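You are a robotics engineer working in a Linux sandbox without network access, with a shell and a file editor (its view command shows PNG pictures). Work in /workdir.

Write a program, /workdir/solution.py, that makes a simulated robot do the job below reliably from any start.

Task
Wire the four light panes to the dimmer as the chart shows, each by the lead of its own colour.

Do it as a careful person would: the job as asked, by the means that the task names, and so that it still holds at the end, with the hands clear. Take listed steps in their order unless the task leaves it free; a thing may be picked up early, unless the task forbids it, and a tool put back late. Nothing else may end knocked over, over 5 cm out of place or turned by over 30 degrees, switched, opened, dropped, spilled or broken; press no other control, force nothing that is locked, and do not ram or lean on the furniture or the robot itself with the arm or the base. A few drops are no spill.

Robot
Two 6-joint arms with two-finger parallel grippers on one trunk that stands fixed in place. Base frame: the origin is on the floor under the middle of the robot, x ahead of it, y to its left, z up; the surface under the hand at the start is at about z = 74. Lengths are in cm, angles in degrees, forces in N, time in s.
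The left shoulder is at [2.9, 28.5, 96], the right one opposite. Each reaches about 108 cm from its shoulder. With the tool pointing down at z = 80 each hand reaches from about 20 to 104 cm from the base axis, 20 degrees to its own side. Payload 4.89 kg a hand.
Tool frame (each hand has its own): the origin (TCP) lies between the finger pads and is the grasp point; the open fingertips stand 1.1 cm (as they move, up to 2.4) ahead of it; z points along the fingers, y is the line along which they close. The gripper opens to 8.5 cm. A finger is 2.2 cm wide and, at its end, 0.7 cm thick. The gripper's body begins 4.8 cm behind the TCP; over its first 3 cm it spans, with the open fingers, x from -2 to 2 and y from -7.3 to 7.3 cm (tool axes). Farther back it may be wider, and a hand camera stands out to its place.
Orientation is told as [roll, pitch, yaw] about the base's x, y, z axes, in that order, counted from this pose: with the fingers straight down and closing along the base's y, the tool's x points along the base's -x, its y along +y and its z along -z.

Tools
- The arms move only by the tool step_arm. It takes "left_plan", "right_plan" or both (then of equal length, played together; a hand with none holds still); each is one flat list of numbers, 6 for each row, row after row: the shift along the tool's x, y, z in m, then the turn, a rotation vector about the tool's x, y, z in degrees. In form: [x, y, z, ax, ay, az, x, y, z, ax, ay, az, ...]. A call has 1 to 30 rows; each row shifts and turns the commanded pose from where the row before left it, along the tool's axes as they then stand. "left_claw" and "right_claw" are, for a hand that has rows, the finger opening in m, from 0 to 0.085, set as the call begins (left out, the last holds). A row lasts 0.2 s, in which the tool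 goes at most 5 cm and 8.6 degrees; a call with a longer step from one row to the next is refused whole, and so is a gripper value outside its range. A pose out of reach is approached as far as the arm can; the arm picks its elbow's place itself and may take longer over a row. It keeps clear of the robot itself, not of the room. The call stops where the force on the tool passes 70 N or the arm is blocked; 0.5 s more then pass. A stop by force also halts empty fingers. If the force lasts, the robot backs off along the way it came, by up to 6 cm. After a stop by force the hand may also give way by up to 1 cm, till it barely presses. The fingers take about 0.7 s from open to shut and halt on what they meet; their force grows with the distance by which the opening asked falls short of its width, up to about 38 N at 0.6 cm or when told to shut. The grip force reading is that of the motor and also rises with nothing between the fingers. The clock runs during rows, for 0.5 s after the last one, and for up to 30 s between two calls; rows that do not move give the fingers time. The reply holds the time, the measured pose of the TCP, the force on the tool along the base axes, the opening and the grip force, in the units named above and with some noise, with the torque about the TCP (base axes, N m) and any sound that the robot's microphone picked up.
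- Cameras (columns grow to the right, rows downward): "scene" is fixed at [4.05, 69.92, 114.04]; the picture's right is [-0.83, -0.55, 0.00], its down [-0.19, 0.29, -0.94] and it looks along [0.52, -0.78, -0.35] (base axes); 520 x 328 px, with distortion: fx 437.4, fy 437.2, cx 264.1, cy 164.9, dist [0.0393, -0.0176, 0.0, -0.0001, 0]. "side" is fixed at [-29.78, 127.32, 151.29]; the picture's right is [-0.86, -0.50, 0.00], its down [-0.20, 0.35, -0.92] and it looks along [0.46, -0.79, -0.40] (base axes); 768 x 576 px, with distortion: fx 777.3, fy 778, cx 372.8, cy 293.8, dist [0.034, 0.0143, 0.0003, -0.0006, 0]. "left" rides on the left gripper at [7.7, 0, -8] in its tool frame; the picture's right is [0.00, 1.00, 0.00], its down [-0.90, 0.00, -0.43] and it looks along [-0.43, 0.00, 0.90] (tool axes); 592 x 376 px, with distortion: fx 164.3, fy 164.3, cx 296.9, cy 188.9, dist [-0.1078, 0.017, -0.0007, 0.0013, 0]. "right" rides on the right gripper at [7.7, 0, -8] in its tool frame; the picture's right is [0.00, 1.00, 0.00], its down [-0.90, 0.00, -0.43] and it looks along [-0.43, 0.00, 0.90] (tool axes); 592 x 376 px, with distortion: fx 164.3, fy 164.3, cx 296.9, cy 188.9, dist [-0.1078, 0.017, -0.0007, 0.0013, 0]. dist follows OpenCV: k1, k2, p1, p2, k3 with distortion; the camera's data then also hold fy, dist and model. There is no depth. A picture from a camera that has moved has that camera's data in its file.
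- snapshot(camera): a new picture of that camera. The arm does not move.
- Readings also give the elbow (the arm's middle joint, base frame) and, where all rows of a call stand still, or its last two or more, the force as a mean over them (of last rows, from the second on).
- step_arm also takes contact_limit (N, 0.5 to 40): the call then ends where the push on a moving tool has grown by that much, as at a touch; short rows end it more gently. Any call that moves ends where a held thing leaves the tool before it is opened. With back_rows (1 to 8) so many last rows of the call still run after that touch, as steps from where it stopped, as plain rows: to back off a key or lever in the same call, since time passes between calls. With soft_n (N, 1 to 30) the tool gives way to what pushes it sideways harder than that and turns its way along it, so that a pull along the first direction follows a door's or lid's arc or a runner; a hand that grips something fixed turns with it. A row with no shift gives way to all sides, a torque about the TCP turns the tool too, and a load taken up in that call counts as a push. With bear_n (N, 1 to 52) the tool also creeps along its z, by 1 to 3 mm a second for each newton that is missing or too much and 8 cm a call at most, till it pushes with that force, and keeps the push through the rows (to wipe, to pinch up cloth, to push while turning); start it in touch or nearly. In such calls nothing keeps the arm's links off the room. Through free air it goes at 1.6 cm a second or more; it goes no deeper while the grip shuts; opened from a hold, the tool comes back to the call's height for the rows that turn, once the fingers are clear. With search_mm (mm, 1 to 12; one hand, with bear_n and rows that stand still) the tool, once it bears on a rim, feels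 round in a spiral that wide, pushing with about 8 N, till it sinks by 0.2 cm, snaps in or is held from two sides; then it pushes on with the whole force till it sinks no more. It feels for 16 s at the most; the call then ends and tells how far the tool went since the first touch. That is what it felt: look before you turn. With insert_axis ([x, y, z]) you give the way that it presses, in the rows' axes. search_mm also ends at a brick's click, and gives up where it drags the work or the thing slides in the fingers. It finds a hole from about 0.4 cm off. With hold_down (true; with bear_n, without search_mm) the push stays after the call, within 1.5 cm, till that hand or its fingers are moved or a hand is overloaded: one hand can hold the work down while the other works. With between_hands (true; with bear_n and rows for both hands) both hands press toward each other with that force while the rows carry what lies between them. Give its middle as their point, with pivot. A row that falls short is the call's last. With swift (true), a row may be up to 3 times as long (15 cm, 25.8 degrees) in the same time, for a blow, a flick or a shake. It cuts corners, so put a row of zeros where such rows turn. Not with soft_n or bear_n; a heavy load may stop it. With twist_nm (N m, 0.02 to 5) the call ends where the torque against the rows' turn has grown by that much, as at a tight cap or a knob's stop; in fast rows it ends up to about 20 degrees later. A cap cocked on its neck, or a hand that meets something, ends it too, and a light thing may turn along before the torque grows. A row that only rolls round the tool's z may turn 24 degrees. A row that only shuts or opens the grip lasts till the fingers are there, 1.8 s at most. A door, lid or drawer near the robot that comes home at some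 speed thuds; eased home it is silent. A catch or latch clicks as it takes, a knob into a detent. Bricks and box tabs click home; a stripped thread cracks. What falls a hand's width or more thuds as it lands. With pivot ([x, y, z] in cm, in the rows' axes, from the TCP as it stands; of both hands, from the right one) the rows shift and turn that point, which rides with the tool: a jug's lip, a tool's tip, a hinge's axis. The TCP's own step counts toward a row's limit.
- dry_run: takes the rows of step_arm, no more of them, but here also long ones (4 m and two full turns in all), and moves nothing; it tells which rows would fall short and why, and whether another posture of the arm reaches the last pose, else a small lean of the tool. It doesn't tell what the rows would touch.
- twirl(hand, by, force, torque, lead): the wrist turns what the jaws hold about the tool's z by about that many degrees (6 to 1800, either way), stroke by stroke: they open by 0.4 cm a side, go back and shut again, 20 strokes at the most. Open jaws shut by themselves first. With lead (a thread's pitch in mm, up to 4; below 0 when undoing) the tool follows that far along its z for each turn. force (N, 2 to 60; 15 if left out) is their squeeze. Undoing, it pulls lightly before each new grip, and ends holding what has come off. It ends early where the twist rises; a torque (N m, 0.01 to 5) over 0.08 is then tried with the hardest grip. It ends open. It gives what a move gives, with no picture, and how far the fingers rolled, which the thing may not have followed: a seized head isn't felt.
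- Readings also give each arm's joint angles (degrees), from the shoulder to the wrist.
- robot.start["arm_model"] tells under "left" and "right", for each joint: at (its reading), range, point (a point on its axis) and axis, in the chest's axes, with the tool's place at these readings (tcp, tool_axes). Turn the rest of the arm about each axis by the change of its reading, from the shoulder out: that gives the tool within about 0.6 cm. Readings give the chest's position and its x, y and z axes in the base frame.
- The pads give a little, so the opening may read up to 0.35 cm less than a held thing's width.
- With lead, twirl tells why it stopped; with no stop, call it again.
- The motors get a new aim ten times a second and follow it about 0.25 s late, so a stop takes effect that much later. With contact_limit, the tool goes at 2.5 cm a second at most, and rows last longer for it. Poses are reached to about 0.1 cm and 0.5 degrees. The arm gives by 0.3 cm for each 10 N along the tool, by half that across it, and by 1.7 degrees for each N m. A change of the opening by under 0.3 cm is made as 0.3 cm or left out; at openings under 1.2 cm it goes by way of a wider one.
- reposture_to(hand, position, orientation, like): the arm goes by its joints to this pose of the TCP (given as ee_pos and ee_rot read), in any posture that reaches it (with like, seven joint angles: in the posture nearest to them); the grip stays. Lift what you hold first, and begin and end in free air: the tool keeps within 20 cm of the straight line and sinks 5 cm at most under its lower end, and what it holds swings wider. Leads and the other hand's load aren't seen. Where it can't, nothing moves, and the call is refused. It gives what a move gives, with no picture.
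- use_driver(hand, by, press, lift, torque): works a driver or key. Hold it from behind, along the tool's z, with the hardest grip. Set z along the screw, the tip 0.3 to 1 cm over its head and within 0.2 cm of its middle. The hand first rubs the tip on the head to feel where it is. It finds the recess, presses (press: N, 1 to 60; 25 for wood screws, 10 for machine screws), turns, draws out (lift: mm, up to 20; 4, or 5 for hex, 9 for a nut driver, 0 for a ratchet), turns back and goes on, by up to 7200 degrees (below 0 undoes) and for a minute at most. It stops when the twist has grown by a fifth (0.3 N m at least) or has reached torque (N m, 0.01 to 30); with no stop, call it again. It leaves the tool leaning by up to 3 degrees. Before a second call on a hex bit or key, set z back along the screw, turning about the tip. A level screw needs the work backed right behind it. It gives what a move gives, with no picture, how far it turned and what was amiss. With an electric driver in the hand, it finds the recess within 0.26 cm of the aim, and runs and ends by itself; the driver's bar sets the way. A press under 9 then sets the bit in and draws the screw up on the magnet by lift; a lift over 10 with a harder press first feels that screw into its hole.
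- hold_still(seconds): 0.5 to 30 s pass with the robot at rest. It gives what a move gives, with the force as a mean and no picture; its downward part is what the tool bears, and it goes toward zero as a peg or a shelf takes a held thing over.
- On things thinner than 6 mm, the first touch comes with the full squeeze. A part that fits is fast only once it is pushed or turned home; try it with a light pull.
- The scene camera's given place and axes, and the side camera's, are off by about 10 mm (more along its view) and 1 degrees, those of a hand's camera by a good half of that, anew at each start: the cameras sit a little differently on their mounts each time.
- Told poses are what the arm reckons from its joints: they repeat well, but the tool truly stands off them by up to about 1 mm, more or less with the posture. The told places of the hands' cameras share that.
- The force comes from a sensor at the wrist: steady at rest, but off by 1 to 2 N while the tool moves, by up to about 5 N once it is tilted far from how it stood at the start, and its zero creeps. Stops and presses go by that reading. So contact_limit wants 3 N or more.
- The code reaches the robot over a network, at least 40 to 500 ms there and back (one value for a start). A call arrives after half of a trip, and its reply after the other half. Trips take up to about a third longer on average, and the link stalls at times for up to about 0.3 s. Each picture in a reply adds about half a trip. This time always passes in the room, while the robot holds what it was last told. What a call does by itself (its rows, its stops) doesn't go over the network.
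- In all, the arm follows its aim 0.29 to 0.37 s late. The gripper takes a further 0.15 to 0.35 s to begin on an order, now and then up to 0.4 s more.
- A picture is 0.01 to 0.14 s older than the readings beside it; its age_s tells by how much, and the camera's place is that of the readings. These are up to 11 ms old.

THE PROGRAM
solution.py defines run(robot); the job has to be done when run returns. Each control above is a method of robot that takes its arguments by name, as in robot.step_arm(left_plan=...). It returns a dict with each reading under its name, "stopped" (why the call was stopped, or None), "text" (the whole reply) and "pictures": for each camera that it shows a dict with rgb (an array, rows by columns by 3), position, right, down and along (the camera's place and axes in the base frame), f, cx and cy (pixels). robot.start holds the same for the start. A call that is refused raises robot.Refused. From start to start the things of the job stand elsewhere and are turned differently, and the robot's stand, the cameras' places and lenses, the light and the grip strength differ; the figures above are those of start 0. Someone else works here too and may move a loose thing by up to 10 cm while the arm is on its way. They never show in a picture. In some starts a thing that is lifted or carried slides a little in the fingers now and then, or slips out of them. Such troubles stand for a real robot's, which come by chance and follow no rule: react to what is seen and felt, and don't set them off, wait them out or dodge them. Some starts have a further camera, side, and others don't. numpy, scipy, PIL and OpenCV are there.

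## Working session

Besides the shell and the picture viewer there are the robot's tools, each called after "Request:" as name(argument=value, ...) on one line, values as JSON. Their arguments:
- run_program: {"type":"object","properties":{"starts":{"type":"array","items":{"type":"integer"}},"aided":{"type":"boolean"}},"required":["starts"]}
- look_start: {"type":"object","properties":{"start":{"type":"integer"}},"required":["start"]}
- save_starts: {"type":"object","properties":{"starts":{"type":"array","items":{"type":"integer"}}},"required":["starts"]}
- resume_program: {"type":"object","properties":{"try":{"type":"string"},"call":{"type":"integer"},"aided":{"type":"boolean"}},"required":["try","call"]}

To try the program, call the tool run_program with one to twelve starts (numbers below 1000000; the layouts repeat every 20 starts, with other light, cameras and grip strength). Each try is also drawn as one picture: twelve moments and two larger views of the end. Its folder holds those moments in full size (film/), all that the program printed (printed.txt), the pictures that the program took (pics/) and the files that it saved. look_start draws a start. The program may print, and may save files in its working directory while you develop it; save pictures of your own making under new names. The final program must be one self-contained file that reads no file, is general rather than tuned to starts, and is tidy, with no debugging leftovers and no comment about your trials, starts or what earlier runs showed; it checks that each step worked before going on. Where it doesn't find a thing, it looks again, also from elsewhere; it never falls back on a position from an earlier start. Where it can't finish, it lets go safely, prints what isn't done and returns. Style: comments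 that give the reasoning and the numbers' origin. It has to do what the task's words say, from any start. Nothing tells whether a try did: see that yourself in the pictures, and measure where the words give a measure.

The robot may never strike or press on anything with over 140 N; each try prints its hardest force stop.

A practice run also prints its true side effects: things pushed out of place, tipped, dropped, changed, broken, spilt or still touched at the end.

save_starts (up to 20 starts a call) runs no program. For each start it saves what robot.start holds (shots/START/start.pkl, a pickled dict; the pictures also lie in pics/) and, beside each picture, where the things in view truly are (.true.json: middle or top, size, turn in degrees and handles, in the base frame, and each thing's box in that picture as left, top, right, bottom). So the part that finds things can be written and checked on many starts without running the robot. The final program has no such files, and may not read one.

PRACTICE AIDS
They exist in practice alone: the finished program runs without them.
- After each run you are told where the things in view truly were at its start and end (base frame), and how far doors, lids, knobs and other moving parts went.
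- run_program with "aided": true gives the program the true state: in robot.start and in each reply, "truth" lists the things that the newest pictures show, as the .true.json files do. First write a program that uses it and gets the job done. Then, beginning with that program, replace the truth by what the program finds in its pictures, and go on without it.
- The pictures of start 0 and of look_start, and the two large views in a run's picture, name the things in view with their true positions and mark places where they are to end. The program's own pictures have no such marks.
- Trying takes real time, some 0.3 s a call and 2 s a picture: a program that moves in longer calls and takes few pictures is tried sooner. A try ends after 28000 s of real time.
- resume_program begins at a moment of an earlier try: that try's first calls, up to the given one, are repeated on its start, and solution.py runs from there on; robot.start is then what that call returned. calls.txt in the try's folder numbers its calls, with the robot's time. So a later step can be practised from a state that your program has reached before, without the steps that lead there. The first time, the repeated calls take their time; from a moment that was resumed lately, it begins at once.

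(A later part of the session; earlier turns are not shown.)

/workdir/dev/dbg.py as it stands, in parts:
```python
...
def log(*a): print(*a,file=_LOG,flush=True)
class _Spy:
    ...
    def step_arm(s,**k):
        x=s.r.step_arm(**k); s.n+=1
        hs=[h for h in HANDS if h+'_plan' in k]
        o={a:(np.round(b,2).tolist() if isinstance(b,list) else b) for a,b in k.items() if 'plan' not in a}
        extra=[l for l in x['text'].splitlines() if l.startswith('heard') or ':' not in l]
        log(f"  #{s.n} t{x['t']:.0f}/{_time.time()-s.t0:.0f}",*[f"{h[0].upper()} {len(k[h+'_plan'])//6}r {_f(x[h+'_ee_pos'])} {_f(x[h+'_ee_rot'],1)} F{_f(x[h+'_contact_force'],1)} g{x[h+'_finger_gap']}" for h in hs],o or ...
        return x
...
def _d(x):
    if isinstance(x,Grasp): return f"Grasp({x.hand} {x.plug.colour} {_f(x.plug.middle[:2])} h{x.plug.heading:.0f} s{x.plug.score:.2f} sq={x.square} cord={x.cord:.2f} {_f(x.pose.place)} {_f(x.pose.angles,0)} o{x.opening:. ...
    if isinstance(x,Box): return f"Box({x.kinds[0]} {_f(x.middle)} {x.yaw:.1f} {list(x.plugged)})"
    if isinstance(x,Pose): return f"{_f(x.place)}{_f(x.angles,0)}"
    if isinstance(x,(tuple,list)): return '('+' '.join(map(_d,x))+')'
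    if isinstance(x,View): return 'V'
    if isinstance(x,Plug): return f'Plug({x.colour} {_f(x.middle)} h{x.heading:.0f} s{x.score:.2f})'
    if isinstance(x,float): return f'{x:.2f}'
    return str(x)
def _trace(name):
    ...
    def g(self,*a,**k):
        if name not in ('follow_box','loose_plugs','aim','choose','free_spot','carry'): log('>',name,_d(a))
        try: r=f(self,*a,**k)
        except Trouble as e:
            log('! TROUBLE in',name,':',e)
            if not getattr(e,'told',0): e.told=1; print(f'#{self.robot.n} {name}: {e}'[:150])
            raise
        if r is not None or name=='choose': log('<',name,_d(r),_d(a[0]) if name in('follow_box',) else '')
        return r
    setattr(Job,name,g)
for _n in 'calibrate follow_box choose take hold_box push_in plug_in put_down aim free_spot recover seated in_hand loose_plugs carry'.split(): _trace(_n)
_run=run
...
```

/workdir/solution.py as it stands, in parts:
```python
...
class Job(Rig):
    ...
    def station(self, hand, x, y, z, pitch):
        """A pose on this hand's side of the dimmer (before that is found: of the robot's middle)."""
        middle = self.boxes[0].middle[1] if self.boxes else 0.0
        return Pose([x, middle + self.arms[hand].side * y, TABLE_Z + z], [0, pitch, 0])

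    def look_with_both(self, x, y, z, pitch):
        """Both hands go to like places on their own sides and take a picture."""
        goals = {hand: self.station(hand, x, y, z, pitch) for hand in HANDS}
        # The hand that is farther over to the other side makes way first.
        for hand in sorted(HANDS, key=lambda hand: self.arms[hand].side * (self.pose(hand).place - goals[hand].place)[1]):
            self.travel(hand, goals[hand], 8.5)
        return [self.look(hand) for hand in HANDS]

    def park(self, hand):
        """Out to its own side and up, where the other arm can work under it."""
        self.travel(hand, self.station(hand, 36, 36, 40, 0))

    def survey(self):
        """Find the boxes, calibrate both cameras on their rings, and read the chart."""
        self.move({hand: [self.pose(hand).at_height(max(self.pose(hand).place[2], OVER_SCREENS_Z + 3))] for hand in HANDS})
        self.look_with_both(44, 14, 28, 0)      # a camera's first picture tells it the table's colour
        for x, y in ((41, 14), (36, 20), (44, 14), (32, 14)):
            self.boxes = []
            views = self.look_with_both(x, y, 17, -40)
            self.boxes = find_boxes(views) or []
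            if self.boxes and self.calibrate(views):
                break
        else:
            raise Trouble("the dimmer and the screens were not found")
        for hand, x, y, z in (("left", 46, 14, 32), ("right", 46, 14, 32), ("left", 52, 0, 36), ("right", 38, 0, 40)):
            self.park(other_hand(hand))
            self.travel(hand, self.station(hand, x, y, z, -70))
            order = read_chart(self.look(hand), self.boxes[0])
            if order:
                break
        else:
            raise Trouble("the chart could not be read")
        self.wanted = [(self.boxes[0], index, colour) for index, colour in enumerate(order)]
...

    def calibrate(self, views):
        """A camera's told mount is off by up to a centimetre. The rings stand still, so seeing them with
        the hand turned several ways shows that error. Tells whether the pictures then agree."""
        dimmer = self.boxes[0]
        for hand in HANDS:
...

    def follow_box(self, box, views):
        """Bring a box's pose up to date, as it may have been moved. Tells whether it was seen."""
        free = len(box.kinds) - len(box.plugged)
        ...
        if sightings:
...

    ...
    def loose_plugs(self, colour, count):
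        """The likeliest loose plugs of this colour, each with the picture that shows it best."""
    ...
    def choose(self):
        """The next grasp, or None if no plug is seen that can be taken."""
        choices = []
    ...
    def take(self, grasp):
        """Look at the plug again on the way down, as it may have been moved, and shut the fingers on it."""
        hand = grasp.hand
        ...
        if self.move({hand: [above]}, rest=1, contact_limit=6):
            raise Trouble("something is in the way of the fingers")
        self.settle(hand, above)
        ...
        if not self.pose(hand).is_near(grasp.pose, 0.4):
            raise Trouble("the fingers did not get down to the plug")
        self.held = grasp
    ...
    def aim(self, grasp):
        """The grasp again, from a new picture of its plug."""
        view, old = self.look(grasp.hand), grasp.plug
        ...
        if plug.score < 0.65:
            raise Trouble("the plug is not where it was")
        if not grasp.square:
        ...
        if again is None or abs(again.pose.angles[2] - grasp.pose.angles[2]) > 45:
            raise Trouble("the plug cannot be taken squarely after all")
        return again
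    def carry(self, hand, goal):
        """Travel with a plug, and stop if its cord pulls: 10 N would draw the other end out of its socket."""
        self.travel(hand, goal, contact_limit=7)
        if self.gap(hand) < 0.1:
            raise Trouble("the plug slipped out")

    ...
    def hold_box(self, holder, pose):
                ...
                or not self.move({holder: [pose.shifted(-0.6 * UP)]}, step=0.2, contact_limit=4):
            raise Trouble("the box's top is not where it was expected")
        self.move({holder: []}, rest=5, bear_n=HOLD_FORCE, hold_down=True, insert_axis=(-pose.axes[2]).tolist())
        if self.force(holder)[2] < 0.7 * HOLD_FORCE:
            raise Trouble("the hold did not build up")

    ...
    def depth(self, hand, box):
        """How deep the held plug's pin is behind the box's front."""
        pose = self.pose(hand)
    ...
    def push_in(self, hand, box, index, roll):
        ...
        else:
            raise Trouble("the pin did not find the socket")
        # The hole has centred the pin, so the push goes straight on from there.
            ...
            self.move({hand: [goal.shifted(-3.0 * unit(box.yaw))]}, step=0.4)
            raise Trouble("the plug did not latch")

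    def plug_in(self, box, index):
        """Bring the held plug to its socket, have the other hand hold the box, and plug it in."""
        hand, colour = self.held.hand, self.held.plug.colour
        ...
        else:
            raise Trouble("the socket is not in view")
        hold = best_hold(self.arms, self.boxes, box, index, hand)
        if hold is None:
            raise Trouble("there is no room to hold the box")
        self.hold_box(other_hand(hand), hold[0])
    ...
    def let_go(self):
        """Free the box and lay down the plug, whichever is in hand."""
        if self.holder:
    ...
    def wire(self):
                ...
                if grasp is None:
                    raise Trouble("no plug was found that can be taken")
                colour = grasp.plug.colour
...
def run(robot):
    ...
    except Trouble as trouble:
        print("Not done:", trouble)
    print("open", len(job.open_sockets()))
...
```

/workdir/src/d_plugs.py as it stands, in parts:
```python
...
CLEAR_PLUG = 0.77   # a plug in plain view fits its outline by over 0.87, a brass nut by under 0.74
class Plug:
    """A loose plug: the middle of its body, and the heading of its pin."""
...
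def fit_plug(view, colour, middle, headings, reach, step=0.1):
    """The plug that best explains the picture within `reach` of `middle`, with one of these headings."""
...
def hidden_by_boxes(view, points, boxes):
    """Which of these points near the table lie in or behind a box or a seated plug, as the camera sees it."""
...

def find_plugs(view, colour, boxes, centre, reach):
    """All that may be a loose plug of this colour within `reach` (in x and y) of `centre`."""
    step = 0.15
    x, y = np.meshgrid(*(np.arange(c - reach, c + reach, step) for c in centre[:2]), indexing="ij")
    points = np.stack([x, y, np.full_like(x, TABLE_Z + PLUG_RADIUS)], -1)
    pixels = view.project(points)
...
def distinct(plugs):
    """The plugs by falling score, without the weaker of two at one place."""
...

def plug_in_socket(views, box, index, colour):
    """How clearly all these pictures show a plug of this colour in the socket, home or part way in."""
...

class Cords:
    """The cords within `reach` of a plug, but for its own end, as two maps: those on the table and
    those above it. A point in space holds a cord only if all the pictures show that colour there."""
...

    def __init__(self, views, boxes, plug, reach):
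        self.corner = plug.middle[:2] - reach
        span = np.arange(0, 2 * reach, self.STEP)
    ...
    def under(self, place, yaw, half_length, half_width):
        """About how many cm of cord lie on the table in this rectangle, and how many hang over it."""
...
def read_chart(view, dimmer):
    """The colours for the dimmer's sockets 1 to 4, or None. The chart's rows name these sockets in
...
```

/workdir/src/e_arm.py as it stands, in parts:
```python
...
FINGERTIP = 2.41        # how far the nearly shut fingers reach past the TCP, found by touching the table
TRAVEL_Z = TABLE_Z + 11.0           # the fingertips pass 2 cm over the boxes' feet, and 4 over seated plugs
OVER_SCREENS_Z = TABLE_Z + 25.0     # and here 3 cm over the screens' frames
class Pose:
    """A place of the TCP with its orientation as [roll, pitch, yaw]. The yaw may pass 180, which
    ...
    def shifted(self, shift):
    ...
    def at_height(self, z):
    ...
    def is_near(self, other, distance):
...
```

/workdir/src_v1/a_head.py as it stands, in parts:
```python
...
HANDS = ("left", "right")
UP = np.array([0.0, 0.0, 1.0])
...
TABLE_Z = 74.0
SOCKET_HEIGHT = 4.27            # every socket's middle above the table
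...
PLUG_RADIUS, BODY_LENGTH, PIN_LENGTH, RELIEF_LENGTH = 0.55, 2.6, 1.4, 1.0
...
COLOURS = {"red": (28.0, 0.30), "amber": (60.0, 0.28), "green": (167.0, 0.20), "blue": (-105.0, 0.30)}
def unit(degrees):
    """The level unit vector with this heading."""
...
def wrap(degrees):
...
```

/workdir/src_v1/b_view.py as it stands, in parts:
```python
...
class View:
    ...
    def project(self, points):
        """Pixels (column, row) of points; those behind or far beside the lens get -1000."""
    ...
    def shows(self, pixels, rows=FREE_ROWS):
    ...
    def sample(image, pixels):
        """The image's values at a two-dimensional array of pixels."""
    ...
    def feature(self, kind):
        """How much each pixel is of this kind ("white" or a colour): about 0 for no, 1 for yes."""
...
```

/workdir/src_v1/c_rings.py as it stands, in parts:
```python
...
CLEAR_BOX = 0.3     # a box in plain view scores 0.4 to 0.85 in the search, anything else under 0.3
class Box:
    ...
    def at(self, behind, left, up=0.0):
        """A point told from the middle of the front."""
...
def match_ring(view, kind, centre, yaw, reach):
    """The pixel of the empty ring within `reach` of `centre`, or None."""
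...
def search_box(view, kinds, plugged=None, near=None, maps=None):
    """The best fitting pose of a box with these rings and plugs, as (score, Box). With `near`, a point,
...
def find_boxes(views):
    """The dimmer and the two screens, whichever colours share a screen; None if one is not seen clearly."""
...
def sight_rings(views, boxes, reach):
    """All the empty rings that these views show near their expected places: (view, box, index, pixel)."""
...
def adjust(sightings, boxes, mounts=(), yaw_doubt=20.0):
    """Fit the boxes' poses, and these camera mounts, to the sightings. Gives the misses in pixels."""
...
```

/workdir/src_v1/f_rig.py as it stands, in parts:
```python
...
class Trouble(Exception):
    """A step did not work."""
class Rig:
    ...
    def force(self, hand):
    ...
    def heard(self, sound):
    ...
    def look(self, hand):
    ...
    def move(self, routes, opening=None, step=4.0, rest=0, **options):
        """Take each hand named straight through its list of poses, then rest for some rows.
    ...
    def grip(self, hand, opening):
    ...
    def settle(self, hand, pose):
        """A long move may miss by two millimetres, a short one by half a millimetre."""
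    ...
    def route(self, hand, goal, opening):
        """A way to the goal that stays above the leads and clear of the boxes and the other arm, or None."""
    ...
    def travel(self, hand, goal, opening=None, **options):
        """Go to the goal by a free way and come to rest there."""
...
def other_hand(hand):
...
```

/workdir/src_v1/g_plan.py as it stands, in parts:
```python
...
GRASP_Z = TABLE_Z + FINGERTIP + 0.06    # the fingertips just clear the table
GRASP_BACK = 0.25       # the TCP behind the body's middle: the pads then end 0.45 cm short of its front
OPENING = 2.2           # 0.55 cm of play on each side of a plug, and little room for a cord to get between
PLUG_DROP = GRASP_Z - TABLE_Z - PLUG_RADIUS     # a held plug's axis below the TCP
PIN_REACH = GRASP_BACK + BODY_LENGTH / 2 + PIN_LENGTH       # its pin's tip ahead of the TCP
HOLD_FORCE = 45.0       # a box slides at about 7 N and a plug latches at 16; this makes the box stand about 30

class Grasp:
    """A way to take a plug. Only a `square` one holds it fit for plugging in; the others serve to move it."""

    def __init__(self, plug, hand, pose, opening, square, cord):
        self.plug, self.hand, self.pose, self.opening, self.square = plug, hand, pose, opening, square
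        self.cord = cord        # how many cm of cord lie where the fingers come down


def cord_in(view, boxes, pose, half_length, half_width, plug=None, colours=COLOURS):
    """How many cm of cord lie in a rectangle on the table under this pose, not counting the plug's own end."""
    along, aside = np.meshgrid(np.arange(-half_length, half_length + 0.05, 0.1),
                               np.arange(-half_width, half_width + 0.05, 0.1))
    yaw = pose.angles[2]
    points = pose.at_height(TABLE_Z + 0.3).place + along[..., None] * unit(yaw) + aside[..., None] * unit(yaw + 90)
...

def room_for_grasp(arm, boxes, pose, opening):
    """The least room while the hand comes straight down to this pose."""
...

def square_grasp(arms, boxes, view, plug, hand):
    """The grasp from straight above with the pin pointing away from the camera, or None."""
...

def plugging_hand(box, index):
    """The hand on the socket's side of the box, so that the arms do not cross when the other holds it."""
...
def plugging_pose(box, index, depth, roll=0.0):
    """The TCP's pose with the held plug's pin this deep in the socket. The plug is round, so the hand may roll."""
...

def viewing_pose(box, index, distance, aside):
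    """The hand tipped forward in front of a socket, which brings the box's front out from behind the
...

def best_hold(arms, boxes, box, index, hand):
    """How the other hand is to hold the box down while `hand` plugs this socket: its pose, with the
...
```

View /tmp/a.png

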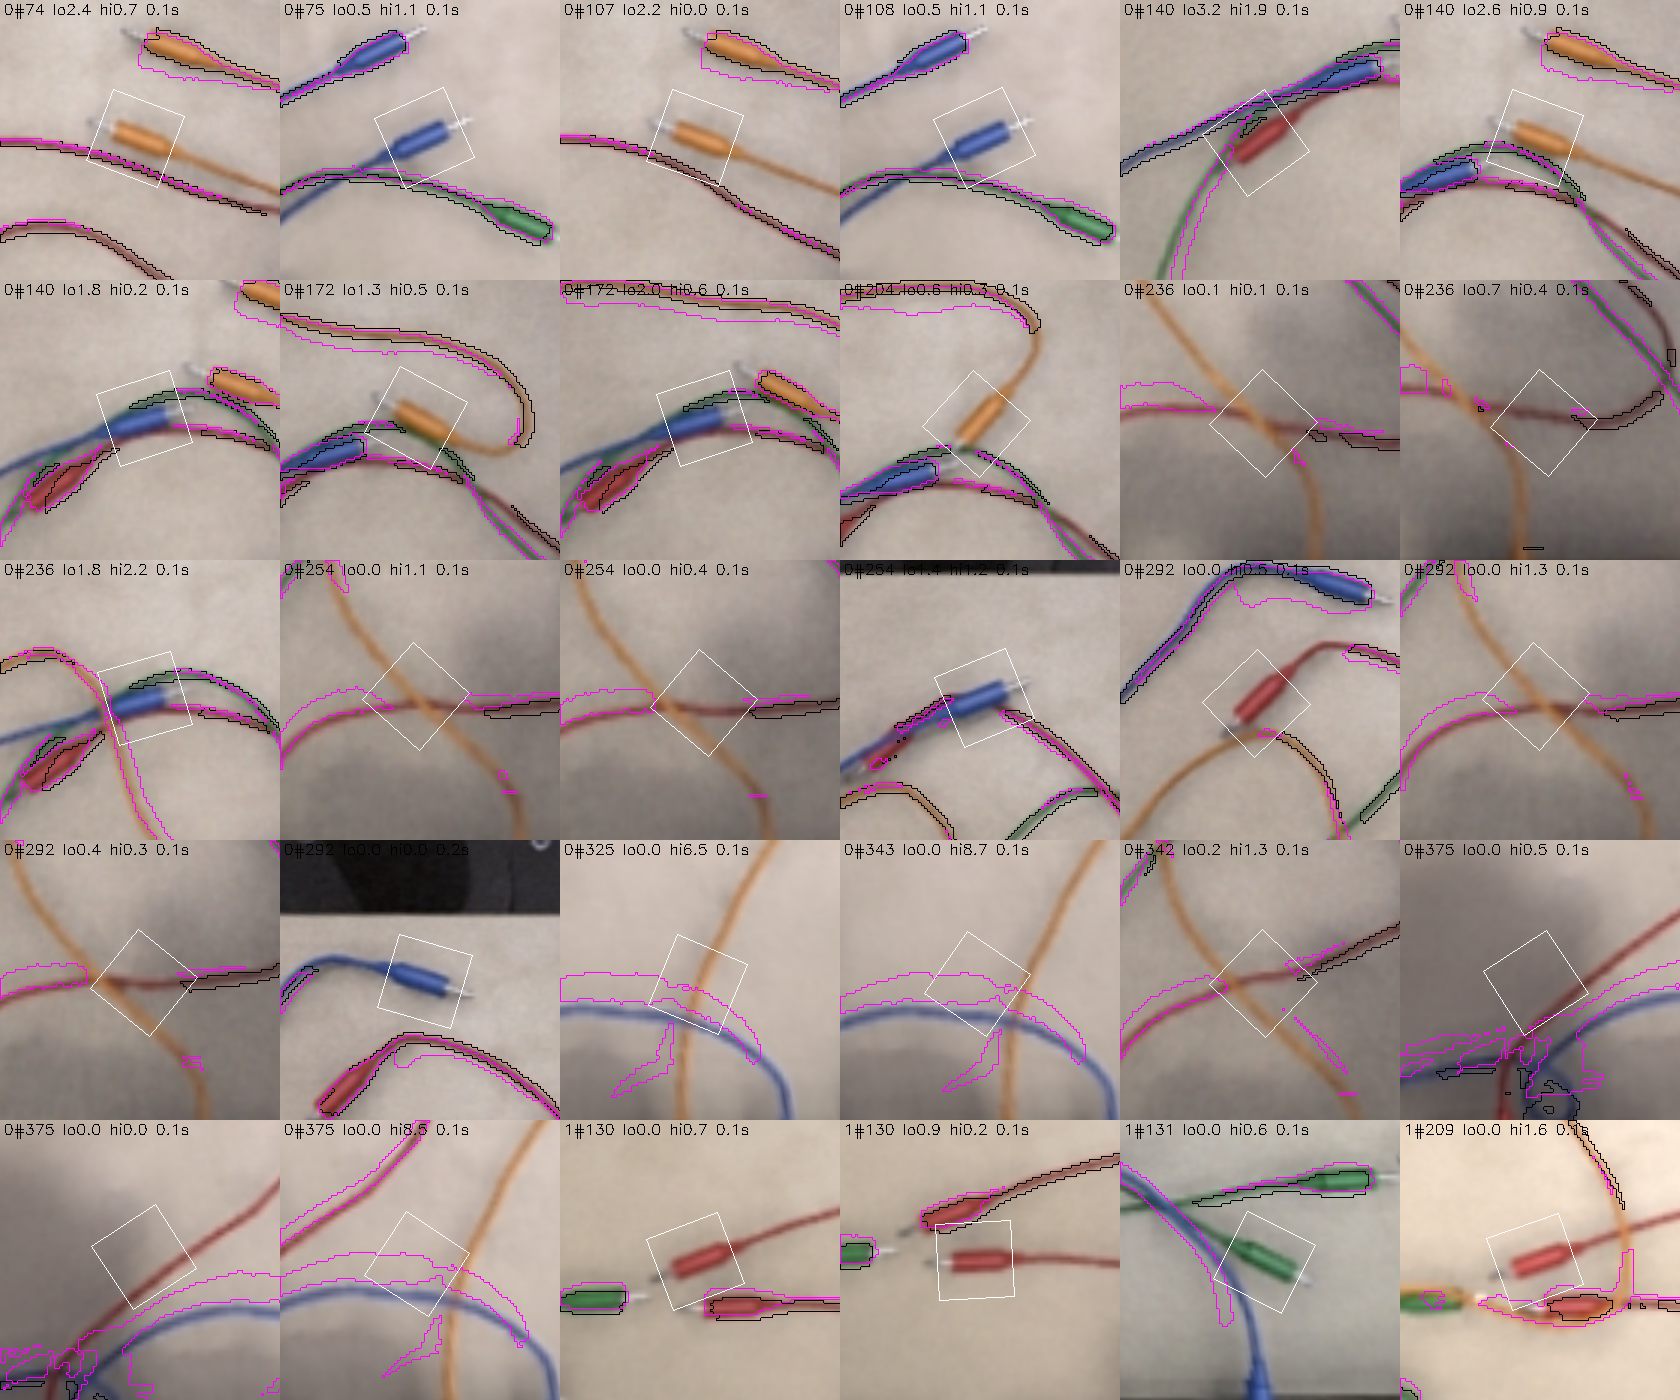

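```bash
cd /workdir; python - <<'EOF'
p='src/d_plugs.py'; s=open(p).read()
a=s.index('def plug_in_socket'); b=s.index('class Cords')
s=s[:a]+'''def loose_plugs(views, colour, boxes):
    """The plugs of this colour that lie on the table, the clearest first. A cord that hangs near a camera
    may look as thick as a plug, but another camera then sees nothing at that place on the table."""
    plugs = []
    for view in views:
        for plug in find_plugs(view, colour, boxes):
            fits = [fit_plug(other, colour, plug.middle, [plug.heading], 0.5) for other in views
                    if other.shows(other.project(plug.middle)) and not hidden_by_boxes(other, plug.middle, boxes)]
            if fits:
                middle, score = np.mean([fit.middle for fit in fits], axis=0), np.mean([fit.score for fit in fits])
                plugs.append(Plug(colour, middle, plug.heading, score))
    return distinct(plugs)


def plug_in_socket(views, box, index, colour):
    """Whether all these pictures show a plug of this colour in the socket, be it home or part way in."""
    # From 1.5 to 2.5 cm in front of the socket there is the plug's body in either case.
    points = np.array([[box.at(-out, box.offsets[index] + aside) for out in (1.5, 2.0, 2.5)] for aside in (-0.3, 0, 0.3)])
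    # A plug there gives over 0.47, the wood behind an empty socket under 0.35.
    return min(np.median(view.sample(view.feature(colour), view.project(points))) for view in views) > 0.42


'''+s[b:]
s=s.replace('''def find_plugs(view, colour, boxes, centre, reach):
    """All that may be a loose plug of this colour within `reach` (in x and y) of `centre`."""
    step = 0.15
    x, y = np.meshgrid(*(np.arange(c - reach, c + reach, step) for c in centre[:2]), indexing="ij")
''','''def find_plugs(view, colour, boxes):
    """All that may be a loose plug of this colour, as far from the camera as a plug is some pixels wide."""
    step = 0.15
    x, y = np.meshgrid(*(np.arange(c - 36, c + 36, step) for c in view.place[:2]), indexing="ij")
''')
open(p,'w').write(s)

p='src/g_plan.py'; s=open(p).read()
a=s.index('class Grasp'); b=s.index('def room_for_grasp')
s=s[:a]+'''class Grasp:
    """A way to take a plug. With a `socket`, (box, index), it holds the plug squarely, fit for going in
    there; without one it only serves to move the plug. `gaps` bound what the shut fingers should read."""

    def __init__(self, plug, hand, pose, opening=OPENING, gaps=(0.95, 1.2), socket=None):
        self.plug, self.hand, self.pose, self.opening, self.gaps, self.socket = plug, hand, pose, opening, gaps, socket
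        self.tips = pose.place + FINGERTIP * pose.axes[:, 2]

    def is_like(self, other):
        return np.linalg.norm(self.tips - other.tips) < 0.7 and abs(wrap(2 * (self.pose.angles - other.pose.angles)[2])) < 30


'''+s[b:]
a=s.index('def square_grasp'); b=s.index('def plugging_hand')
s=s[:a]+'''def square_grasp(arms, boxes, plug, socket):
    """The grasp from straight above with the pin pointing away from the camera, or None."""
    hand = plugging_hand(*socket)
    place = plug.middle - GRASP_BACK * unit(plug.heading)
    # The wrist cannot reach a gap of 18 degrees, but the shutting pads turn a plug by half of that.
    for skew, turns in itertools.product((0, 5, -5, 10, -10), (0, 360, -360)):
        pose = Pose([*place[:2], GRASP_Z], [0, 0, wrap(plug.heading) + skew + turns])
        if room_for_grasp(arms[hand], boxes, pose, OPENING) > 0.3:
            return Grasp(plug, hand, pose, socket=socket)
    return None


def rough_grasp(arms, boxes, cords, plug, tried):
    """The best way to move a plug that lies close to a box, among cords or out of its hand's reach:
    askew, leaning, over the cords beside it, or by its own cord. Gives (cost, grasp), or None."""
    on_body = itertools.product((0.0, 1.0, -1.1), (0, 25, -25, 45, -45, 90), (0.0, 0.3))
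    on_cord = itertools.product((3.5,), (0, 30, -30), (0.0,))
    choices = []
    for (back, skew, lift), pitch in itertools.product([*on_body, *on_cord], (0, 20, -20)):
        by_cord = back > BODY_LENGTH
        if (pitch and (lift or by_cord)) or (back and abs(skew) > 30):
            continue
        opening = OPENING + 3.6 * np.sin(np.radians(skew)) ** 2 * (not by_cord)
        gaps = (0.1, 0.65) if by_cord else (3.5, 5.3) if skew == 90 else (0.9, 1.25 + abs(skew) / 25)
        tips = plug.middle - back * unit(plug.heading)
        tips[2] = GRASP_Z - FINGERTIP + lift + 1.1 * abs(np.sin(np.radians(pitch)))     # a leaning pad's corner is lower
        low, high = cords.under(tips, plug.heading + skew, 1.3, opening / 2 + 0.8)
        # Lifted by a cord's thickness the fingertips pass over the cords on the table, and still reach below the axis.
        cost = high + low * (0.2 if lift else 1.0) + lift + abs(skew) / 100 + abs(pitch) / 40 + 0.15 * abs(back)
        for hand, flip, turns in itertools.product(HANDS, (0, 180), (0, 360, -360)):
            pose = Pose(tips, [0, pitch, wrap(plug.heading + skew + flip) + turns])
            grasp = Grasp(plug, hand, pose.shifted(-FINGERTIP * pose.axes[:, 2]), opening, gaps)
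            choices.append((cost + abs(pose.angles[2]) / 1000 + 1.5 * sum(map(grasp.is_like, tried)), grasp))
    best = (np.inf, None)
    for cost, grasp in sorted(choices, key=lambda choice: choice[0]):
        if cost < best[0]:
            room = room_for_grasp(arms[grasp.hand], boxes, grasp.pose, grasp.opening)
            if room > 0.2:
                best = min(best, (cost + max(0.0, 1.0 - room), grasp), key=lambda choice: choice[0])
    return best if best[1] else None


'''+s[b:]
a=s.index('def viewing_pose'); b=s.index('def best_hold')
s=s[:a]+'''def viewing_pose(target, angles, distance, sight=24.0, aside=0.0):
    """The pose from which the hand's camera sees the target at this distance, `sight` degrees off the
    tool's z. The camera sits at [7.7, 0, -8] in the tool's axes; the fingers hide all from 32 degrees on."""
    pose, sight = Pose(target, angles), np.radians(sight)
    return pose.shifted(pose.axes @ (distance * np.array([np.sin(sight), 0, -np.cos(sight)]) - [7.7, -aside, -8]))


'''+s[b:]
open(p,'w').write(s)
EOF
cat > src/h_job.py <<'EOF'


# ---------------------------------------------------------------- the job

FEW_CORDS = 1.2     # less cord than this (cm) under the fingers is only blur from nearby

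# Where the pin is tried (left, up). The hole takes it from 0.2 cm off, so steps of 0.27 leave no gaps;
# up and down come first, as that is how a plug shifts between the pads.
PROBES = [(0, 0), (0, 0.27), (0, -0.27), (0, 0.54), (0.23, 0.14), (-0.23, -0.14), (-0.23, 0.14), (0.23, -0.14), (0, -0.54)]

# From where the table is pictured (x, distance from the middle, height); the later ones when a plug is not found.
OVERVIEWS = [(47, 14, 24), (38, 9, 22), (50, 26, 28), (55, 9, 28), (38, 26, 26)]


class Job(Rig):
    def __init__(self, robot):
        super().__init__(robot)
        self.wanted = []        # (box, socket index, colour) for all eight sockets
        self.doubtful = []      # (box, socket index) where a plug sits that may not be latched
        self.views = []         # the latest pictures: two of the boxes' fronts, then two from above
        self.held = None        # the grasp, while a plug is in a hand
        self.holder = None      # the hand that presses on a box
        self.tried = []         # the grasps made so far, so that a failed one is not simply repeated
        self.setbacks = collections.Counter()       # failed steps, by the lead's colour

    # ---- looking

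    def station(self, hand, x, y, z, pitch):
        """A pose on this hand's side of the dimmer (before that is found: of the robot's middle)."""
        middle = self.boxes[0].middle[1] if self.boxes else 0.0
        return Pose([x, middle + self.arms[hand].side * y, TABLE_Z + z], [0, pitch, 0])

    def look_with_both(self, x, y, z, pitch=0):
        """Both hands go to like places on their own sides and take a picture."""
        goals = {hand: self.station(hand, x, y, z, pitch) for hand in HANDS}
        # The hand that is farther over to the other side makes way first.
        for hand in sorted(HANDS, key=lambda hand: self.arms[hand].side * (self.pose(hand).place - goals[hand].place)[1]):
            self.travel(hand, goals[hand], 8.5)
        return [self.look(hand) for hand in HANDS]

    def park(self, hand):
        """Out to its own side and up, where the other arm can work under it."""
        self.travel(hand, self.station(hand, 36, 36, 40, 0))

    def survey(self):
        """Find the boxes, calibrate both cameras on their rings, and read the chart."""
        self.move({hand: [self.pose(hand).at_height(max(self.pose(hand).place[2], OVER_SCREENS_Z + 3))] for hand in HANDS})
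        self.look_with_both(44, 14, 28)     # a camera's first picture tells it the table's colour
        for x, y in ((41, 14), (36, 20), (44, 14), (32, 14)):
            self.boxes = []
            views = self.look_with_both(x, y, 17, -40)
            self.boxes = find_boxes(views) or []
            if self.boxes and self.calibrate(views):
                break
        else:
            raise Trouble("the dimmer and the screens were not found")
        for hand, x, y, z in (("left", 46, 14, 32), ("right", 46, 14, 32), ("left", 52, 0, 36), ("right", 38, 0, 40)):
            self.park(other_hand(hand))
            self.travel(hand, self.station(hand, x, y, z, -70))
            order = read_chart(self.look(hand), self.boxes[0])
            if order:
                break
        else:
            raise Trouble("the chart could not be read")
        self.wanted = [(self.boxes[0], index, colour) for index, colour in enumerate(order)]
        self.wanted += [(box, index, colour) for box in self.boxes[1:] for index, colour in enumerate(box.kinds)]

    def calibrate(self, views):
        """A camera's told mount is off by up to a centimetre. The rings stand still, so seeing them with
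        the hand turned several ways shows that error. Tells whether the pictures then agree."""
        for hand in HANDS:
            self.park(other_hand(hand))
            for pitch, turn, distance, sight in ((-40, 0, 18, 30), (-40, -35, 20, 30), (-40, 35, 20, 30),
                                                 (-58, 0, 20, 22), (-15, 0, 19, 35)):
                pose = viewing_pose(self.boxes[0].middle, [0, pitch, turn * self.arms[hand].side], distance, sight)
                if self.room(hand, pose, 8.5) > 1.0:
                    self.travel(hand, pose, 8.5)
                    views = views + [self.look(hand)]
        mounts = [camera.mount for camera in self.cameras.values()]
        for reach in (2.0, 0.6):    # first within the uncalibrated error, short of the next ring; then close by
            sightings = sight_rings(views, self.boxes, reach)
            if len(sightings) < 24:
                return False
            misses = adjust(sightings, self.boxes, mounts)
        seen = {(box, index) for _, box, index, _ in sightings}
        return len(seen) == 8 and np.percentile(misses, 80) < 1.0

    def follow_box(self, box, views):
        """Bring a box's pose up to date, as it may have been moved. Tells whether it was seen."""
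        score, found = max((search_box(view, box.kinds, box.plugged, box.middle) for view in views),
                           key=lambda result: result[0])
        if score > CLEAR_BOX and (np.linalg.norm(found.middle - box.middle) > 1.5 or abs(found.yaw - box.yaw) > 12):
            box.middle, box.yaw = found.middle, found.yaw
        sightings = sight_rings(views, [box], 1.5)
        if sightings:
            adjust(sightings, [box], yaw_doubt=3.0)
        return bool(sightings) or (len(box.plugged) == len(box.kinds) and score > CLEAR_BOX)

    def look_over(self, overview):
        """Picture the boxes and the table, and check what is in each socket."""
        self.views = self.look_with_both(self.boxes[0].middle[0] - 16, 14, 17, -40)
        for box in self.boxes:
            self.follow_box(box, self.views)
        self.views += self.look_with_both(*overview)
        for box, index, colour in self.wanted:
            views = [view for view in self.views if view.shows(view.project(box.at(-2.0, box.offsets[index])))]
            present = bool(views) and plug_in_socket(views, box, index, colour)
            if present and index not in box.plugged and not self.ring_shows(box, index):
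                box.plugged[index] = colour
                self.doubtful.append((box, index))
            elif index in box.plugged and not present and self.ring_shows(box, index):
                del box.plugged[index]
                self.popped = False
        if self.popped:     # a plug has left its latch but not its socket, and which one cannot be seen
            self.doubtful = [(box, index) for box, index, _ in self.wanted if index in box.plugged]
            self.popped = False
        self.doubtful = [(box, index) for box, index in self.doubtful if index in box.plugged]

    def ring_shows(self, box, index):
        return any(match_ring(view, box.kinds[index], box.socket(index), box.yaw, 1.0) is not None for view in self.views)

    # ---- choosing

    def open_sockets(self, colour=None):
        return [(box, index) for box, index, wanted in self.wanted if index not in box.plugged and colour in (None, wanted)]

    def pairings(self, colour, least_score):
        """The loose plugs of this colour, each with its socket. A lead lies as a U; its left end has to
        go to the socket on the left, or the cord gets a loop and is then barely long enough."""
        sockets = self.open_sockets(colour)
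        plugs = loose_plugs(self.views[2:], colour, self.boxes) if sockets else []
        plugs = [plug for plug in plugs if plug.score > least_score][:len(sockets)]
        if len(plugs) == 2:
            plugs.sort(key=lambda plug: plug.middle @ sum(unit(end.heading + 90) for end in plugs[:]) if False else 0)
        return zip(plugs, sockets)

    def choose(self, least_score):
        """The next grasp, or None if no plug is seen that can be taken."""
        choices = []
        for colour in COLOURS:
            for plug, socket in self.pairings(colour, least_score):
                cords = Cords(self.views, self.boxes, plug, 7.0)
                # Plugs near the boxes go first, before seated leads come to lie over them; so does one that has
                # just been laid free. Those among cords wait, and so does a lead that has given trouble.
                laid_free = any(last.plug.colour == colour and not last.socket for last in self.tried[-1:])
                rank = 3 * self.setbacks[colour] - plug.middle[0] / 2
                square, in_the_way = square_grasp(self.arms, self.boxes, plug, socket), 0.0
                if square is not None:
                    in_the_way = max(cords.under(plug.middle + 0.2 * unit(plug.heading), plug.heading, 1.7, OPENING / 2 + 0.7))
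                    in_the_way += 1.5 * sum(map(square.is_like, self.tried))
                    choices.append((rank + 6 * in_the_way - 10 * laid_free, square))
                if square is None or in_the_way > FEW_CORDS:
                    rough = rough_grasp(self.arms, self.boxes, cords, plug, self.tried)
                    if rough is not None:
                        choices.append((rank + 3 * rough[0] + (0 if square is None else 6 * FEW_CORDS), rough[1]))
        return min(choices, key=lambda choice: choice[0])[1] if choices else None

    def free_spots(self, grasp):
        """Poses in which to lay the held plug down, the best first: near the hand, on bare table well clear of
        the boxes, within the lead's length, and turned so that the plug can then be taken squarely."""
        here, colour = self.pose(grasp.hand), grasp.plug.colour
        cords = Cords(self.views, self.boxes, grasp.plug, here.place, 22.0)
        seated = [box.socket(index) for box, index, wanted in self.wanted if wanted == colour and index in box.plugged]
        choices = []
        for dx, dy, turn in itertools.product(np.arange(-18, 19, 2.0), np.arange(-18, 19, 2.0), (0, 40, -40, 80, -80)):
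            turned = here.angles[2] + turn - grasp.pose.angles[2]
            plug = Plug(colour, grasp.plug.middle + (here.place - grasp.pose.place + [dx, dy, 0]) * [1, 1, 0],
                        grasp.plug.heading + turned, 1.0)
            clear = min((box.middle - plug.middle) @ unit(box.yaw) for box in self.boxes
                        if box.is_dimmer or abs((plug.middle - box.middle) @ unit(box.yaw + 90)) < box.width / 2 + 7)
            if clear > 10 and plug.middle[0] > 27 and abs(plug.middle[1] - self.boxes[0].middle[1]) < 30 \
                    and all(np.linalg.norm(plug.middle - socket) < 38 for socket in seated):
                to_hand = Rotation.from_euler("z", turned, degrees=True).apply(grasp.pose.place - grasp.plug.middle)
                cost = np.hypot(dx, dy) / 8 + abs(turn) / 40 + max(cords.under(plug.middle, plug.heading, 4.0, 3.5)) / 2
                choices.append((cost, plug, Pose(plug.middle + to_hand, grasp.pose.angles + [0, 0, turned])))
        for _, plug, pose in sorted(choices, key=lambda choice: choice[0]):
            if room_for_grasp(self.arms[grasp.hand], self.boxes, pose, grasp.opening) > 0.5 \
                    and all(square_grasp(self.arms, self.boxes, plug, socket) for socket in self.open_sockets(colour)):
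                yield pose

    # ---- handling a plug

    def take(self, grasp):
        """Look at the plug again on the way down, as it may have been moved, and shut the fingers on it."""
        hand = grasp.hand
        self.tried.append(grasp)
        self.park(other_hand(hand))
        self.travel(hand, grasp.pose.shifted(8.5 * UP), grasp.opening)
        grasp = self.aim(grasp)
        if grasp.socket:
            self.move({hand: [grasp.pose.shifted(4 * UP)]}, rest=1, contact_limit=6)
            grasp = self.aim(grasp)
        above = grasp.pose.shifted(0.8 * UP)
        if self.move({hand: [above]}, rest=1, contact_limit=6):
            raise Trouble("something is in the way of the fingers")
        self.settle(hand, above)
        self.move({hand: [grasp.pose]}, step=0.2, contact_limit=4)
        if not self.pose(hand).is_near(grasp.pose, 0.45):
            raise Trouble("the fingers did not get down to the plug")
        self.shut_on(grasp)

    def aim(self, grasp):
        """The grasp again, from a new picture of its plug."""
        view, old = self.look(grasp.hand), grasp.plug
        plug = fit_plug(view, old.colour, old.middle, old.heading + np.arange(-12, 12.1, 1.5), 0.8, 0.05)
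        if plug.score < 0.65:
            raise Trouble("the plug is not where it was")
        if not grasp.socket:
            return Grasp(plug, grasp.hand, grasp.pose.shifted(plug.middle - old.middle), grasp.opening, grasp.gaps)
        again = square_grasp(self.arms, self.boxes, plug, grasp.socket)
        if again is None or abs(again.pose.angles[2] - grasp.pose.angles[2]) > 45:
            raise Trouble("the plug cannot be taken squarely after all")
        return again

    def shut_on(self, grasp):
        """Shut the fingers, and open them again if they meet nothing, or a cord along with the plug."""
        self.grip(grasp.hand, 0.0)
        gap = self.gap(grasp.hand)
        if not grasp.gaps[0] < gap < grasp.gaps[1]:
            self.grip(grasp.hand, grasp.opening)
            raise Trouble(f"the fingers shut to {gap} cm, which is not the plug's width")
        self.held = grasp

    def carry(self, hand, goal):
        """Travel with a plug, and stop if its cord pulls: 10 N would draw the other end out of its socket.
        Tilting the hand by itself changes the force reading, by up to 5 N for 45 degrees."""
        tilt = np.linalg.norm((goal.angles - self.pose(hand).angles)[:2])
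        self.travel(hand, goal, contact_limit=6.5 + tilt / 10)
        if self.gap(hand) < self.held.gaps[0] / 2:
            raise Trouble("the plug slipped out")

    def put_down(self):
        """Lay the held plug on a free spot, failing that where it came from, and lift the hand away."""
        grasp, hand = self.held, self.held.hand
        for spot in [*itertools.islice(self.free_spots(grasp), 1), grasp.pose]:
            if self.gap(hand) > grasp.gaps[0] / 2:
                try:
                    self.carry(hand, spot.shifted(1.2 * UP))
                except Trouble:
                    continue
                self.move({hand: [spot.shifted(0.1 * UP)]}, step=0.2, contact_limit=4)
                break
        else:
            # If the cord lets the hand go neither way, the plug is let down right here.
            below = self.pose(hand).at_height(grasp.pose.place[2] + 0.3)
            if self.gap(hand) > grasp.gaps[0] / 2 and self.room(hand, below, grasp.opening) > 0:
                self.move({hand: [below]}, contact_limit=6)
        self.held = None
        self.grip(hand, max(grasp.opening, self.gap(hand) + 1.0))
        self.move({hand: [self.pose(hand).shifted(4 * UP)]})

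    # ---- plugging in

    def face_socket(self, box, index, distance):
        """Pictures of the socket by the hand that holds the plug, one after the other. The hand tips forward,
        which brings the box out from behind the fingers, and stands aside, or the cord would hide the ring."""
        hand = self.held.hand
        for aside in self.arms[hand].side * np.array([2.5, -2.5, 6.0]):
            for pitch, turn in itertools.product((-30, -20, -42), (0, 25, -25)):
                pose = viewing_pose(box.socket(index), [0, pitch, box.yaw + turn], distance, aside=aside)
                if self.room(hand, pose, OPENING) > 0.8 and self.route(hand, pose, 0.0):
                    self.carry(hand, pose)
                    yield self.look(hand)
                    break

    def hold_box(self, box, index):
        """The other hand presses the box onto the table with its shut fingertips, and leaves the push on.
        Gives the roll that keeps the plugging hand clear of it."""
        hand = plugging_hand(box, index)
        hold = best_hold(self.arms, self.boxes, box, index, hand)
        if hold is None:
            raise Trouble("there is no room to hold the box")
        holder, (pose, roll) = other_hand(hand), hold
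        self.travel(holder, pose.at_height(max(pose.place[2] + 3, TRAVEL_Z)), 0.0)
        self.holder = holder
        if self.move({holder: [pose.shifted(0.8 * UP)]}, contact_limit=6) \
                or not self.move({holder: [pose.shifted(-0.6 * UP)]}, step=0.2, contact_limit=4):
            raise Trouble("the box's top is not where it was expected")
        self.move({holder: []}, rest=5, bear_n=HOLD_FORCE, hold_down=True, insert_axis=(-pose.axes[2]).tolist())
        if self.force(holder)[2] < 0.7 * HOLD_FORCE:
            raise Trouble("the hold did not build up")
        return roll

    def release_box(self):
        holder, self.holder = self.holder, None
        self.move({holder: [self.pose(holder).shifted(4.5 * UP)]}, step=1.5)

    def depth(self, box):
        """How deep the held plug's pin is behind the box's front."""
        pose = self.pose(self.held.hand)
        return (pose.place + pose.axes @ [-PIN_REACH, 0.0, PLUG_DROP] - box.middle) @ unit(box.yaw)

    def find_hole(self, box, index, roll):
        """Feel for the socket with the held plug's pin, and leave the pin part way in."""
        hand = self.held.hand
        self.carry(hand, plugging_pose(box, index, -0.8, roll))
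        for left, up in PROBES:
            ready = plugging_pose(box, index, -0.5, roll).shifted(left * unit(box.yaw + 90) + up * UP)
            self.move({hand: [ready]}, step=0.5, contact_limit=12)
            self.settle(hand, ready)
            # A pin slides in with up to 7 N; on the box's front the push rises at once.
            self.move({hand: [ready.shifted(1.5 * unit(box.yaw))]}, step=0.12, contact_limit=11)
            if self.gap(hand) < self.held.gaps[0] / 2:
                raise Trouble("the plug slipped out")
            if self.depth(box) > 0.45:
                return
            self.move({hand: [ready]}, step=0.5)
        raise Trouble("the pin did not find the socket")

    def push_home(self, box, index):
        """Push the plug on until its latch is heard, then let go with both hands. It latches at about 15 N and
        a held box may slip from 20 N on, so the push grows in small steps. Tells whether the first push did it."""
        hand, inward = self.held.hand, unit(box.yaw)
        for limit in (19.0, 26.0):
            while not self.heard("snap") and -self.force(hand) @ inward < limit and self.depth(box) < PIN_LENGTH + 0.6:
                if self.move({hand: [self.pose(hand).shifted(0.17 * inward)]}, step=0.09):
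                    break
            if self.heard("snap"):
                break
            # Drawing back frees a pin that binds. It also unlatches one that was home, so that its snap can be heard.
            self.move({hand: [self.pose(hand).shifted((-1.2 if limit < 20 else -3.0) * inward)]}, step=0.2)
            self.popped = False
        else:
            box.plugged.pop(index, None)
            raise Trouble("the plug did not latch")
        box.plugged[index], self.held = self.held.plug.colour, None
        self.grip(hand, OPENING)
        self.move({hand: [self.pose(hand).shifted(-2.5 * self.pose(hand).axes[:, 2])]}, step=1.0)
        self.release_box()
        self.move({hand: [self.pose(hand).shifted(2.3 * UP - 3 * inward)]})
        return limit < 20

    def plug_in(self, box, index):
        """Bring the held plug to its socket, have the other hand hold the box, and plug it in."""
        # With the camera 26 cm off, the hand is still clear of a box that has been moved 10 cm towards it.
        if not any(self.follow_box(box, [view]) for view in self.face_socket(box, index, 26.0)):
            raise Trouble("the socket is not in view")
        roll = self.hold_box(box, index)
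        # Only now does the box stand as it will for the push.
        for view in self.face_socket(box, index, 19.5):
            sightings = sight_rings([view], [box], 1.2)
            if any(seen == index for _, _, seen, _ in sightings):
                adjust(sightings, [box], yaw_doubt=1.5)
                break
        self.find_hole(box, index, roll)
        self.push_home(box, index)

    def press_again(self, box, index):
        """Take a plug where it sits in its socket, and latch it. Tells whether it had been loose."""
        hand, colour = plugging_hand(box, index), box.plugged.pop(index)
        self.park(hand)
        roll = self.hold_box(box, index)
        # The pads stay 1.1 cm farther back than usual, in case the plug stands out by its whole pin.
        pose = plugging_pose(box, index, PIN_LENGTH - 1.1, roll)
        self.travel(hand, pose.shifted(-3 * pose.axes[:, 2]), OPENING)
        if self.move({hand: [pose]}, step=0.5, contact_limit=6):
            raise Trouble("something is in the way of the fingers")
        below = box.at(-12.0, box.offsets[index], PLUG_RADIUS - SOCKET_HEIGHT)      # where to lay it if it has to come out
        self.shut_on(Grasp(Plug(colour, below, box.yaw, 1.0), hand, Pose([*below[:2], GRASP_Z], [0, 0, box.yaw])))
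        return self.push_home(box, index)

    # ---- the whole

    def let_go(self):
        """Free the box and lay down the plug, whichever is in hand."""
        if self.holder:
            self.release_box()
        if self.held:
            self.park(other_hand(self.held.hand))
            self.put_down()

    def wire(self):
        """Look, do the next thing, and look again, until every plug is seen in its socket."""
        misses = 0      # looks in a row that showed no plug to take
        for _ in range(60):
            colour = None
            try:
                self.let_go()
                self.look_over(OVERVIEWS[misses % len(OVERVIEWS)])
                if self.doubtful:
                    if self.press_again(*self.doubtful.pop(0)):
                        self.doubtful.clear()
                    continue
                if not self.open_sockets():
                    return
                # A plug that is partly hidden fits its outline less well.
                grasp = self.choose(CLEAR_PLUG if misses < len(OVERVIEWS) else 0.65)
                misses = 0 if grasp else misses + 1
                if grasp is None:
                    raise Trouble("no plug was found that can be taken")
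                colour = grasp.plug.colour
                self.take(grasp)
                if grasp.socket:
                    self.plug_in(*grasp.socket)
            except Trouble:
                self.setbacks[colour] += 1
                if sum(self.setbacks.values()) > 12:
                    raise
        raise Trouble("the leads could not be laid free")

    def stand_clear(self):
        """Let go of everything and take both hands up and away, as far as that can be done safely."""
        hands = sorted(HANDS, key=lambda hand: self.arms[hand].side * self.pose(hand).place[1])
        for step in [self.let_go] + [functools.partial(self.park, hand) for hand in hands]:
            try:
                step()
            except Trouble as trouble:
                print("While standing clear:", trouble)

    def report(self):
        undone = [f"the {colour} lead in " + (f"dimmer socket {index + 1}" if box.is_dimmer else "its pane's socket")
                  for box, index, colour in self.wanted if index not in box.plugged or (box, index) in self.doubtful]
        if not self.wanted:
            print("Not done: nothing has been wired.")
        else:
            print("Not done: " + "; ".join(undone) + "." if undone else "All four panes are wired as the chart shows.")


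def run(robot):
    job = Job(robot)
    try:
        job.survey()
        job.wire()
    except Trouble as trouble:
        print("Giving up:", trouble)
    job.stand_clear()
    job.report()
EOF
python - <<'EOF'
p='/workdir/src/h_job.py'; s=open(p).read()
s=s.replace('''            plugs.sort(key=lambda plug: plug.middle @ sum(unit(end.heading + 90) for end in plugs[:]) if False else 0)
''','''            left = unit(plugs[0].heading + 90) + unit(plugs[1].heading + 90)
            plugs.sort(key=lambda plug: plug.middle @ left)
            sockets.sort(key=lambda socket: socket[0].socket(socket[1])[1])
''')
s=s.replace("Cords(self.views, self.boxes, plug, 7.0)","Cords(self.views, self.boxes, plug, plug.middle, 7.0)")
open(p,'w').write(s)
p='/workdir/src/d_plugs.py'; s=open(p).read()
s=s.replace('''    """The cords within `reach` of a plug, but for its own end, as two maps''','''    """The cords within `reach` of `centre`, but for a plug's own end, as two maps''')
s=s.replace('''    def __init__(self, views, boxes, plug, reach):
        self.corner = plug.middle[:2] - reach''','''    def __init__(self, views, boxes, plug, centre, reach):
        self.corner = centre[:2] - reach''')
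open(p,'w').write(s)
p='/workdir/dev/dbg.py'; s=open(p).read()
s=s.replace('''sq={x.square} cord={x.cord:.2f}''','''to={(x.socket[0].kinds[0],x.socket[1]) if x.socket else None}''')
s=s.replace('''('follow_box','loose_plugs','aim','choose','free_spot','carry')''','''('follow_box','pairings','aim','choose','carry')''')
s=s.replace("'calibrate follow_box choose take hold_box push_in plug_in put_down aim free_spot recover seated in_hand loose_plugs carry'","'calibrate follow_box choose take hold_box find_hole push_home press_again plug_in put_down aim pairings carry look_over'")
s=s.replace("        if r is not None or name=='choose':","        if name=='pairings':\n            r=list(r)\n            if r: log('<',name,_d([(p,s[0].kinds[0],s[1]) for p,s in r]))\n        elif r is not None or name=='choose':")
s=s.replace("('STOP '+x['stopped'][:90]) if","('STOP '+x['stopped'].replace('stopped in row','row').replace('the force on the tool changed by as much as was asked','limit').split(';')[0][:90]) if")
s=s.replace("o={a:(np.round(b,2).tolist() if isinstance(b,list) else b)","o={a.replace('contact_limit','cl'):(np.round(b,3).tolist() if not isinstance(b,bool) else b)")
s=s.replace("print(f'#{self.robot.n} {name}: {e}'[:150])","print(f'#{self.robot.n} {name}: {e}'.replace('stopped in row','row').replace('the force on the tool changed by as much as was asked','limit').split(';')[0][:100])")
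open(p,'w').write(s)
EOF
dev/mk.sh dev/dbg.py; cat dev/t6.py
```

```text
from lib import *
C=pickle.load(open('cal.pkl','rb'))
for S in range(20):
    d,T=survey(S); M,bs=C[S]; boxes=[Box(*b) for b in bs]; t0=time.time()
    arms={h:Arm(h,d['start']) for h in HANDS}; s=f'{S:2d}'
    for b in boxes:
        for i in range(len(b.kinds)):
            ps=best_hold(arms,boxes,b,i,plugging_hand(b,i))
            if not ps: s+=' NONE'; continue
            p,roll=ps; tip=p.place+FINGERTIP*p.axes[:,2]-b.socket(i)
            s+=f' {tip@unit(b.yaw):.0f}:{abs(tip@unit(b.yaw+90)):.0f}/{p.angles[0]:.0f},{p.angles[1]:.0f},{p.angles[2]-b.yaw:.0f}'+(f'R{roll:.0f}' if roll else '')
    cams={h:Camera() for h in HANDS}
    for h in HANDS: cams[h].mount[:]=M[h]
    V=[View(l['pic'],cams[l['hand']]) for l in d['log'][:2]]
    s+=f' {time.time()-t0:.1f}|'
    for c,v,h in (('red',V[0],'left'),('amber',V[0],'right'),('green',V[1],'left'),('blue',V[1],'right')):
        for p in find_plugs(v,c,boxes,[42,0],35)[:2]:
            g=square_grasp(arms,boxes,v,p,h)
            if g is None:
                g=rough_grasp(arms,boxes,v,p); s+=f' {c[0]}R({g.hand[0]},{wrap(g.pose.angles[2]-p.heading):.0f},{g.pose.angles[1]:.0f},{np.linalg.norm((g.pose.place-p.middle)[:2]):.1f},{g.cost:.1f})' if g else ' NOGRASP'
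            elif g.cost>0.05: s+=f' {c[0]}{g.cost:.1f}'
    print(s,round(time.time()-t0,1))
```

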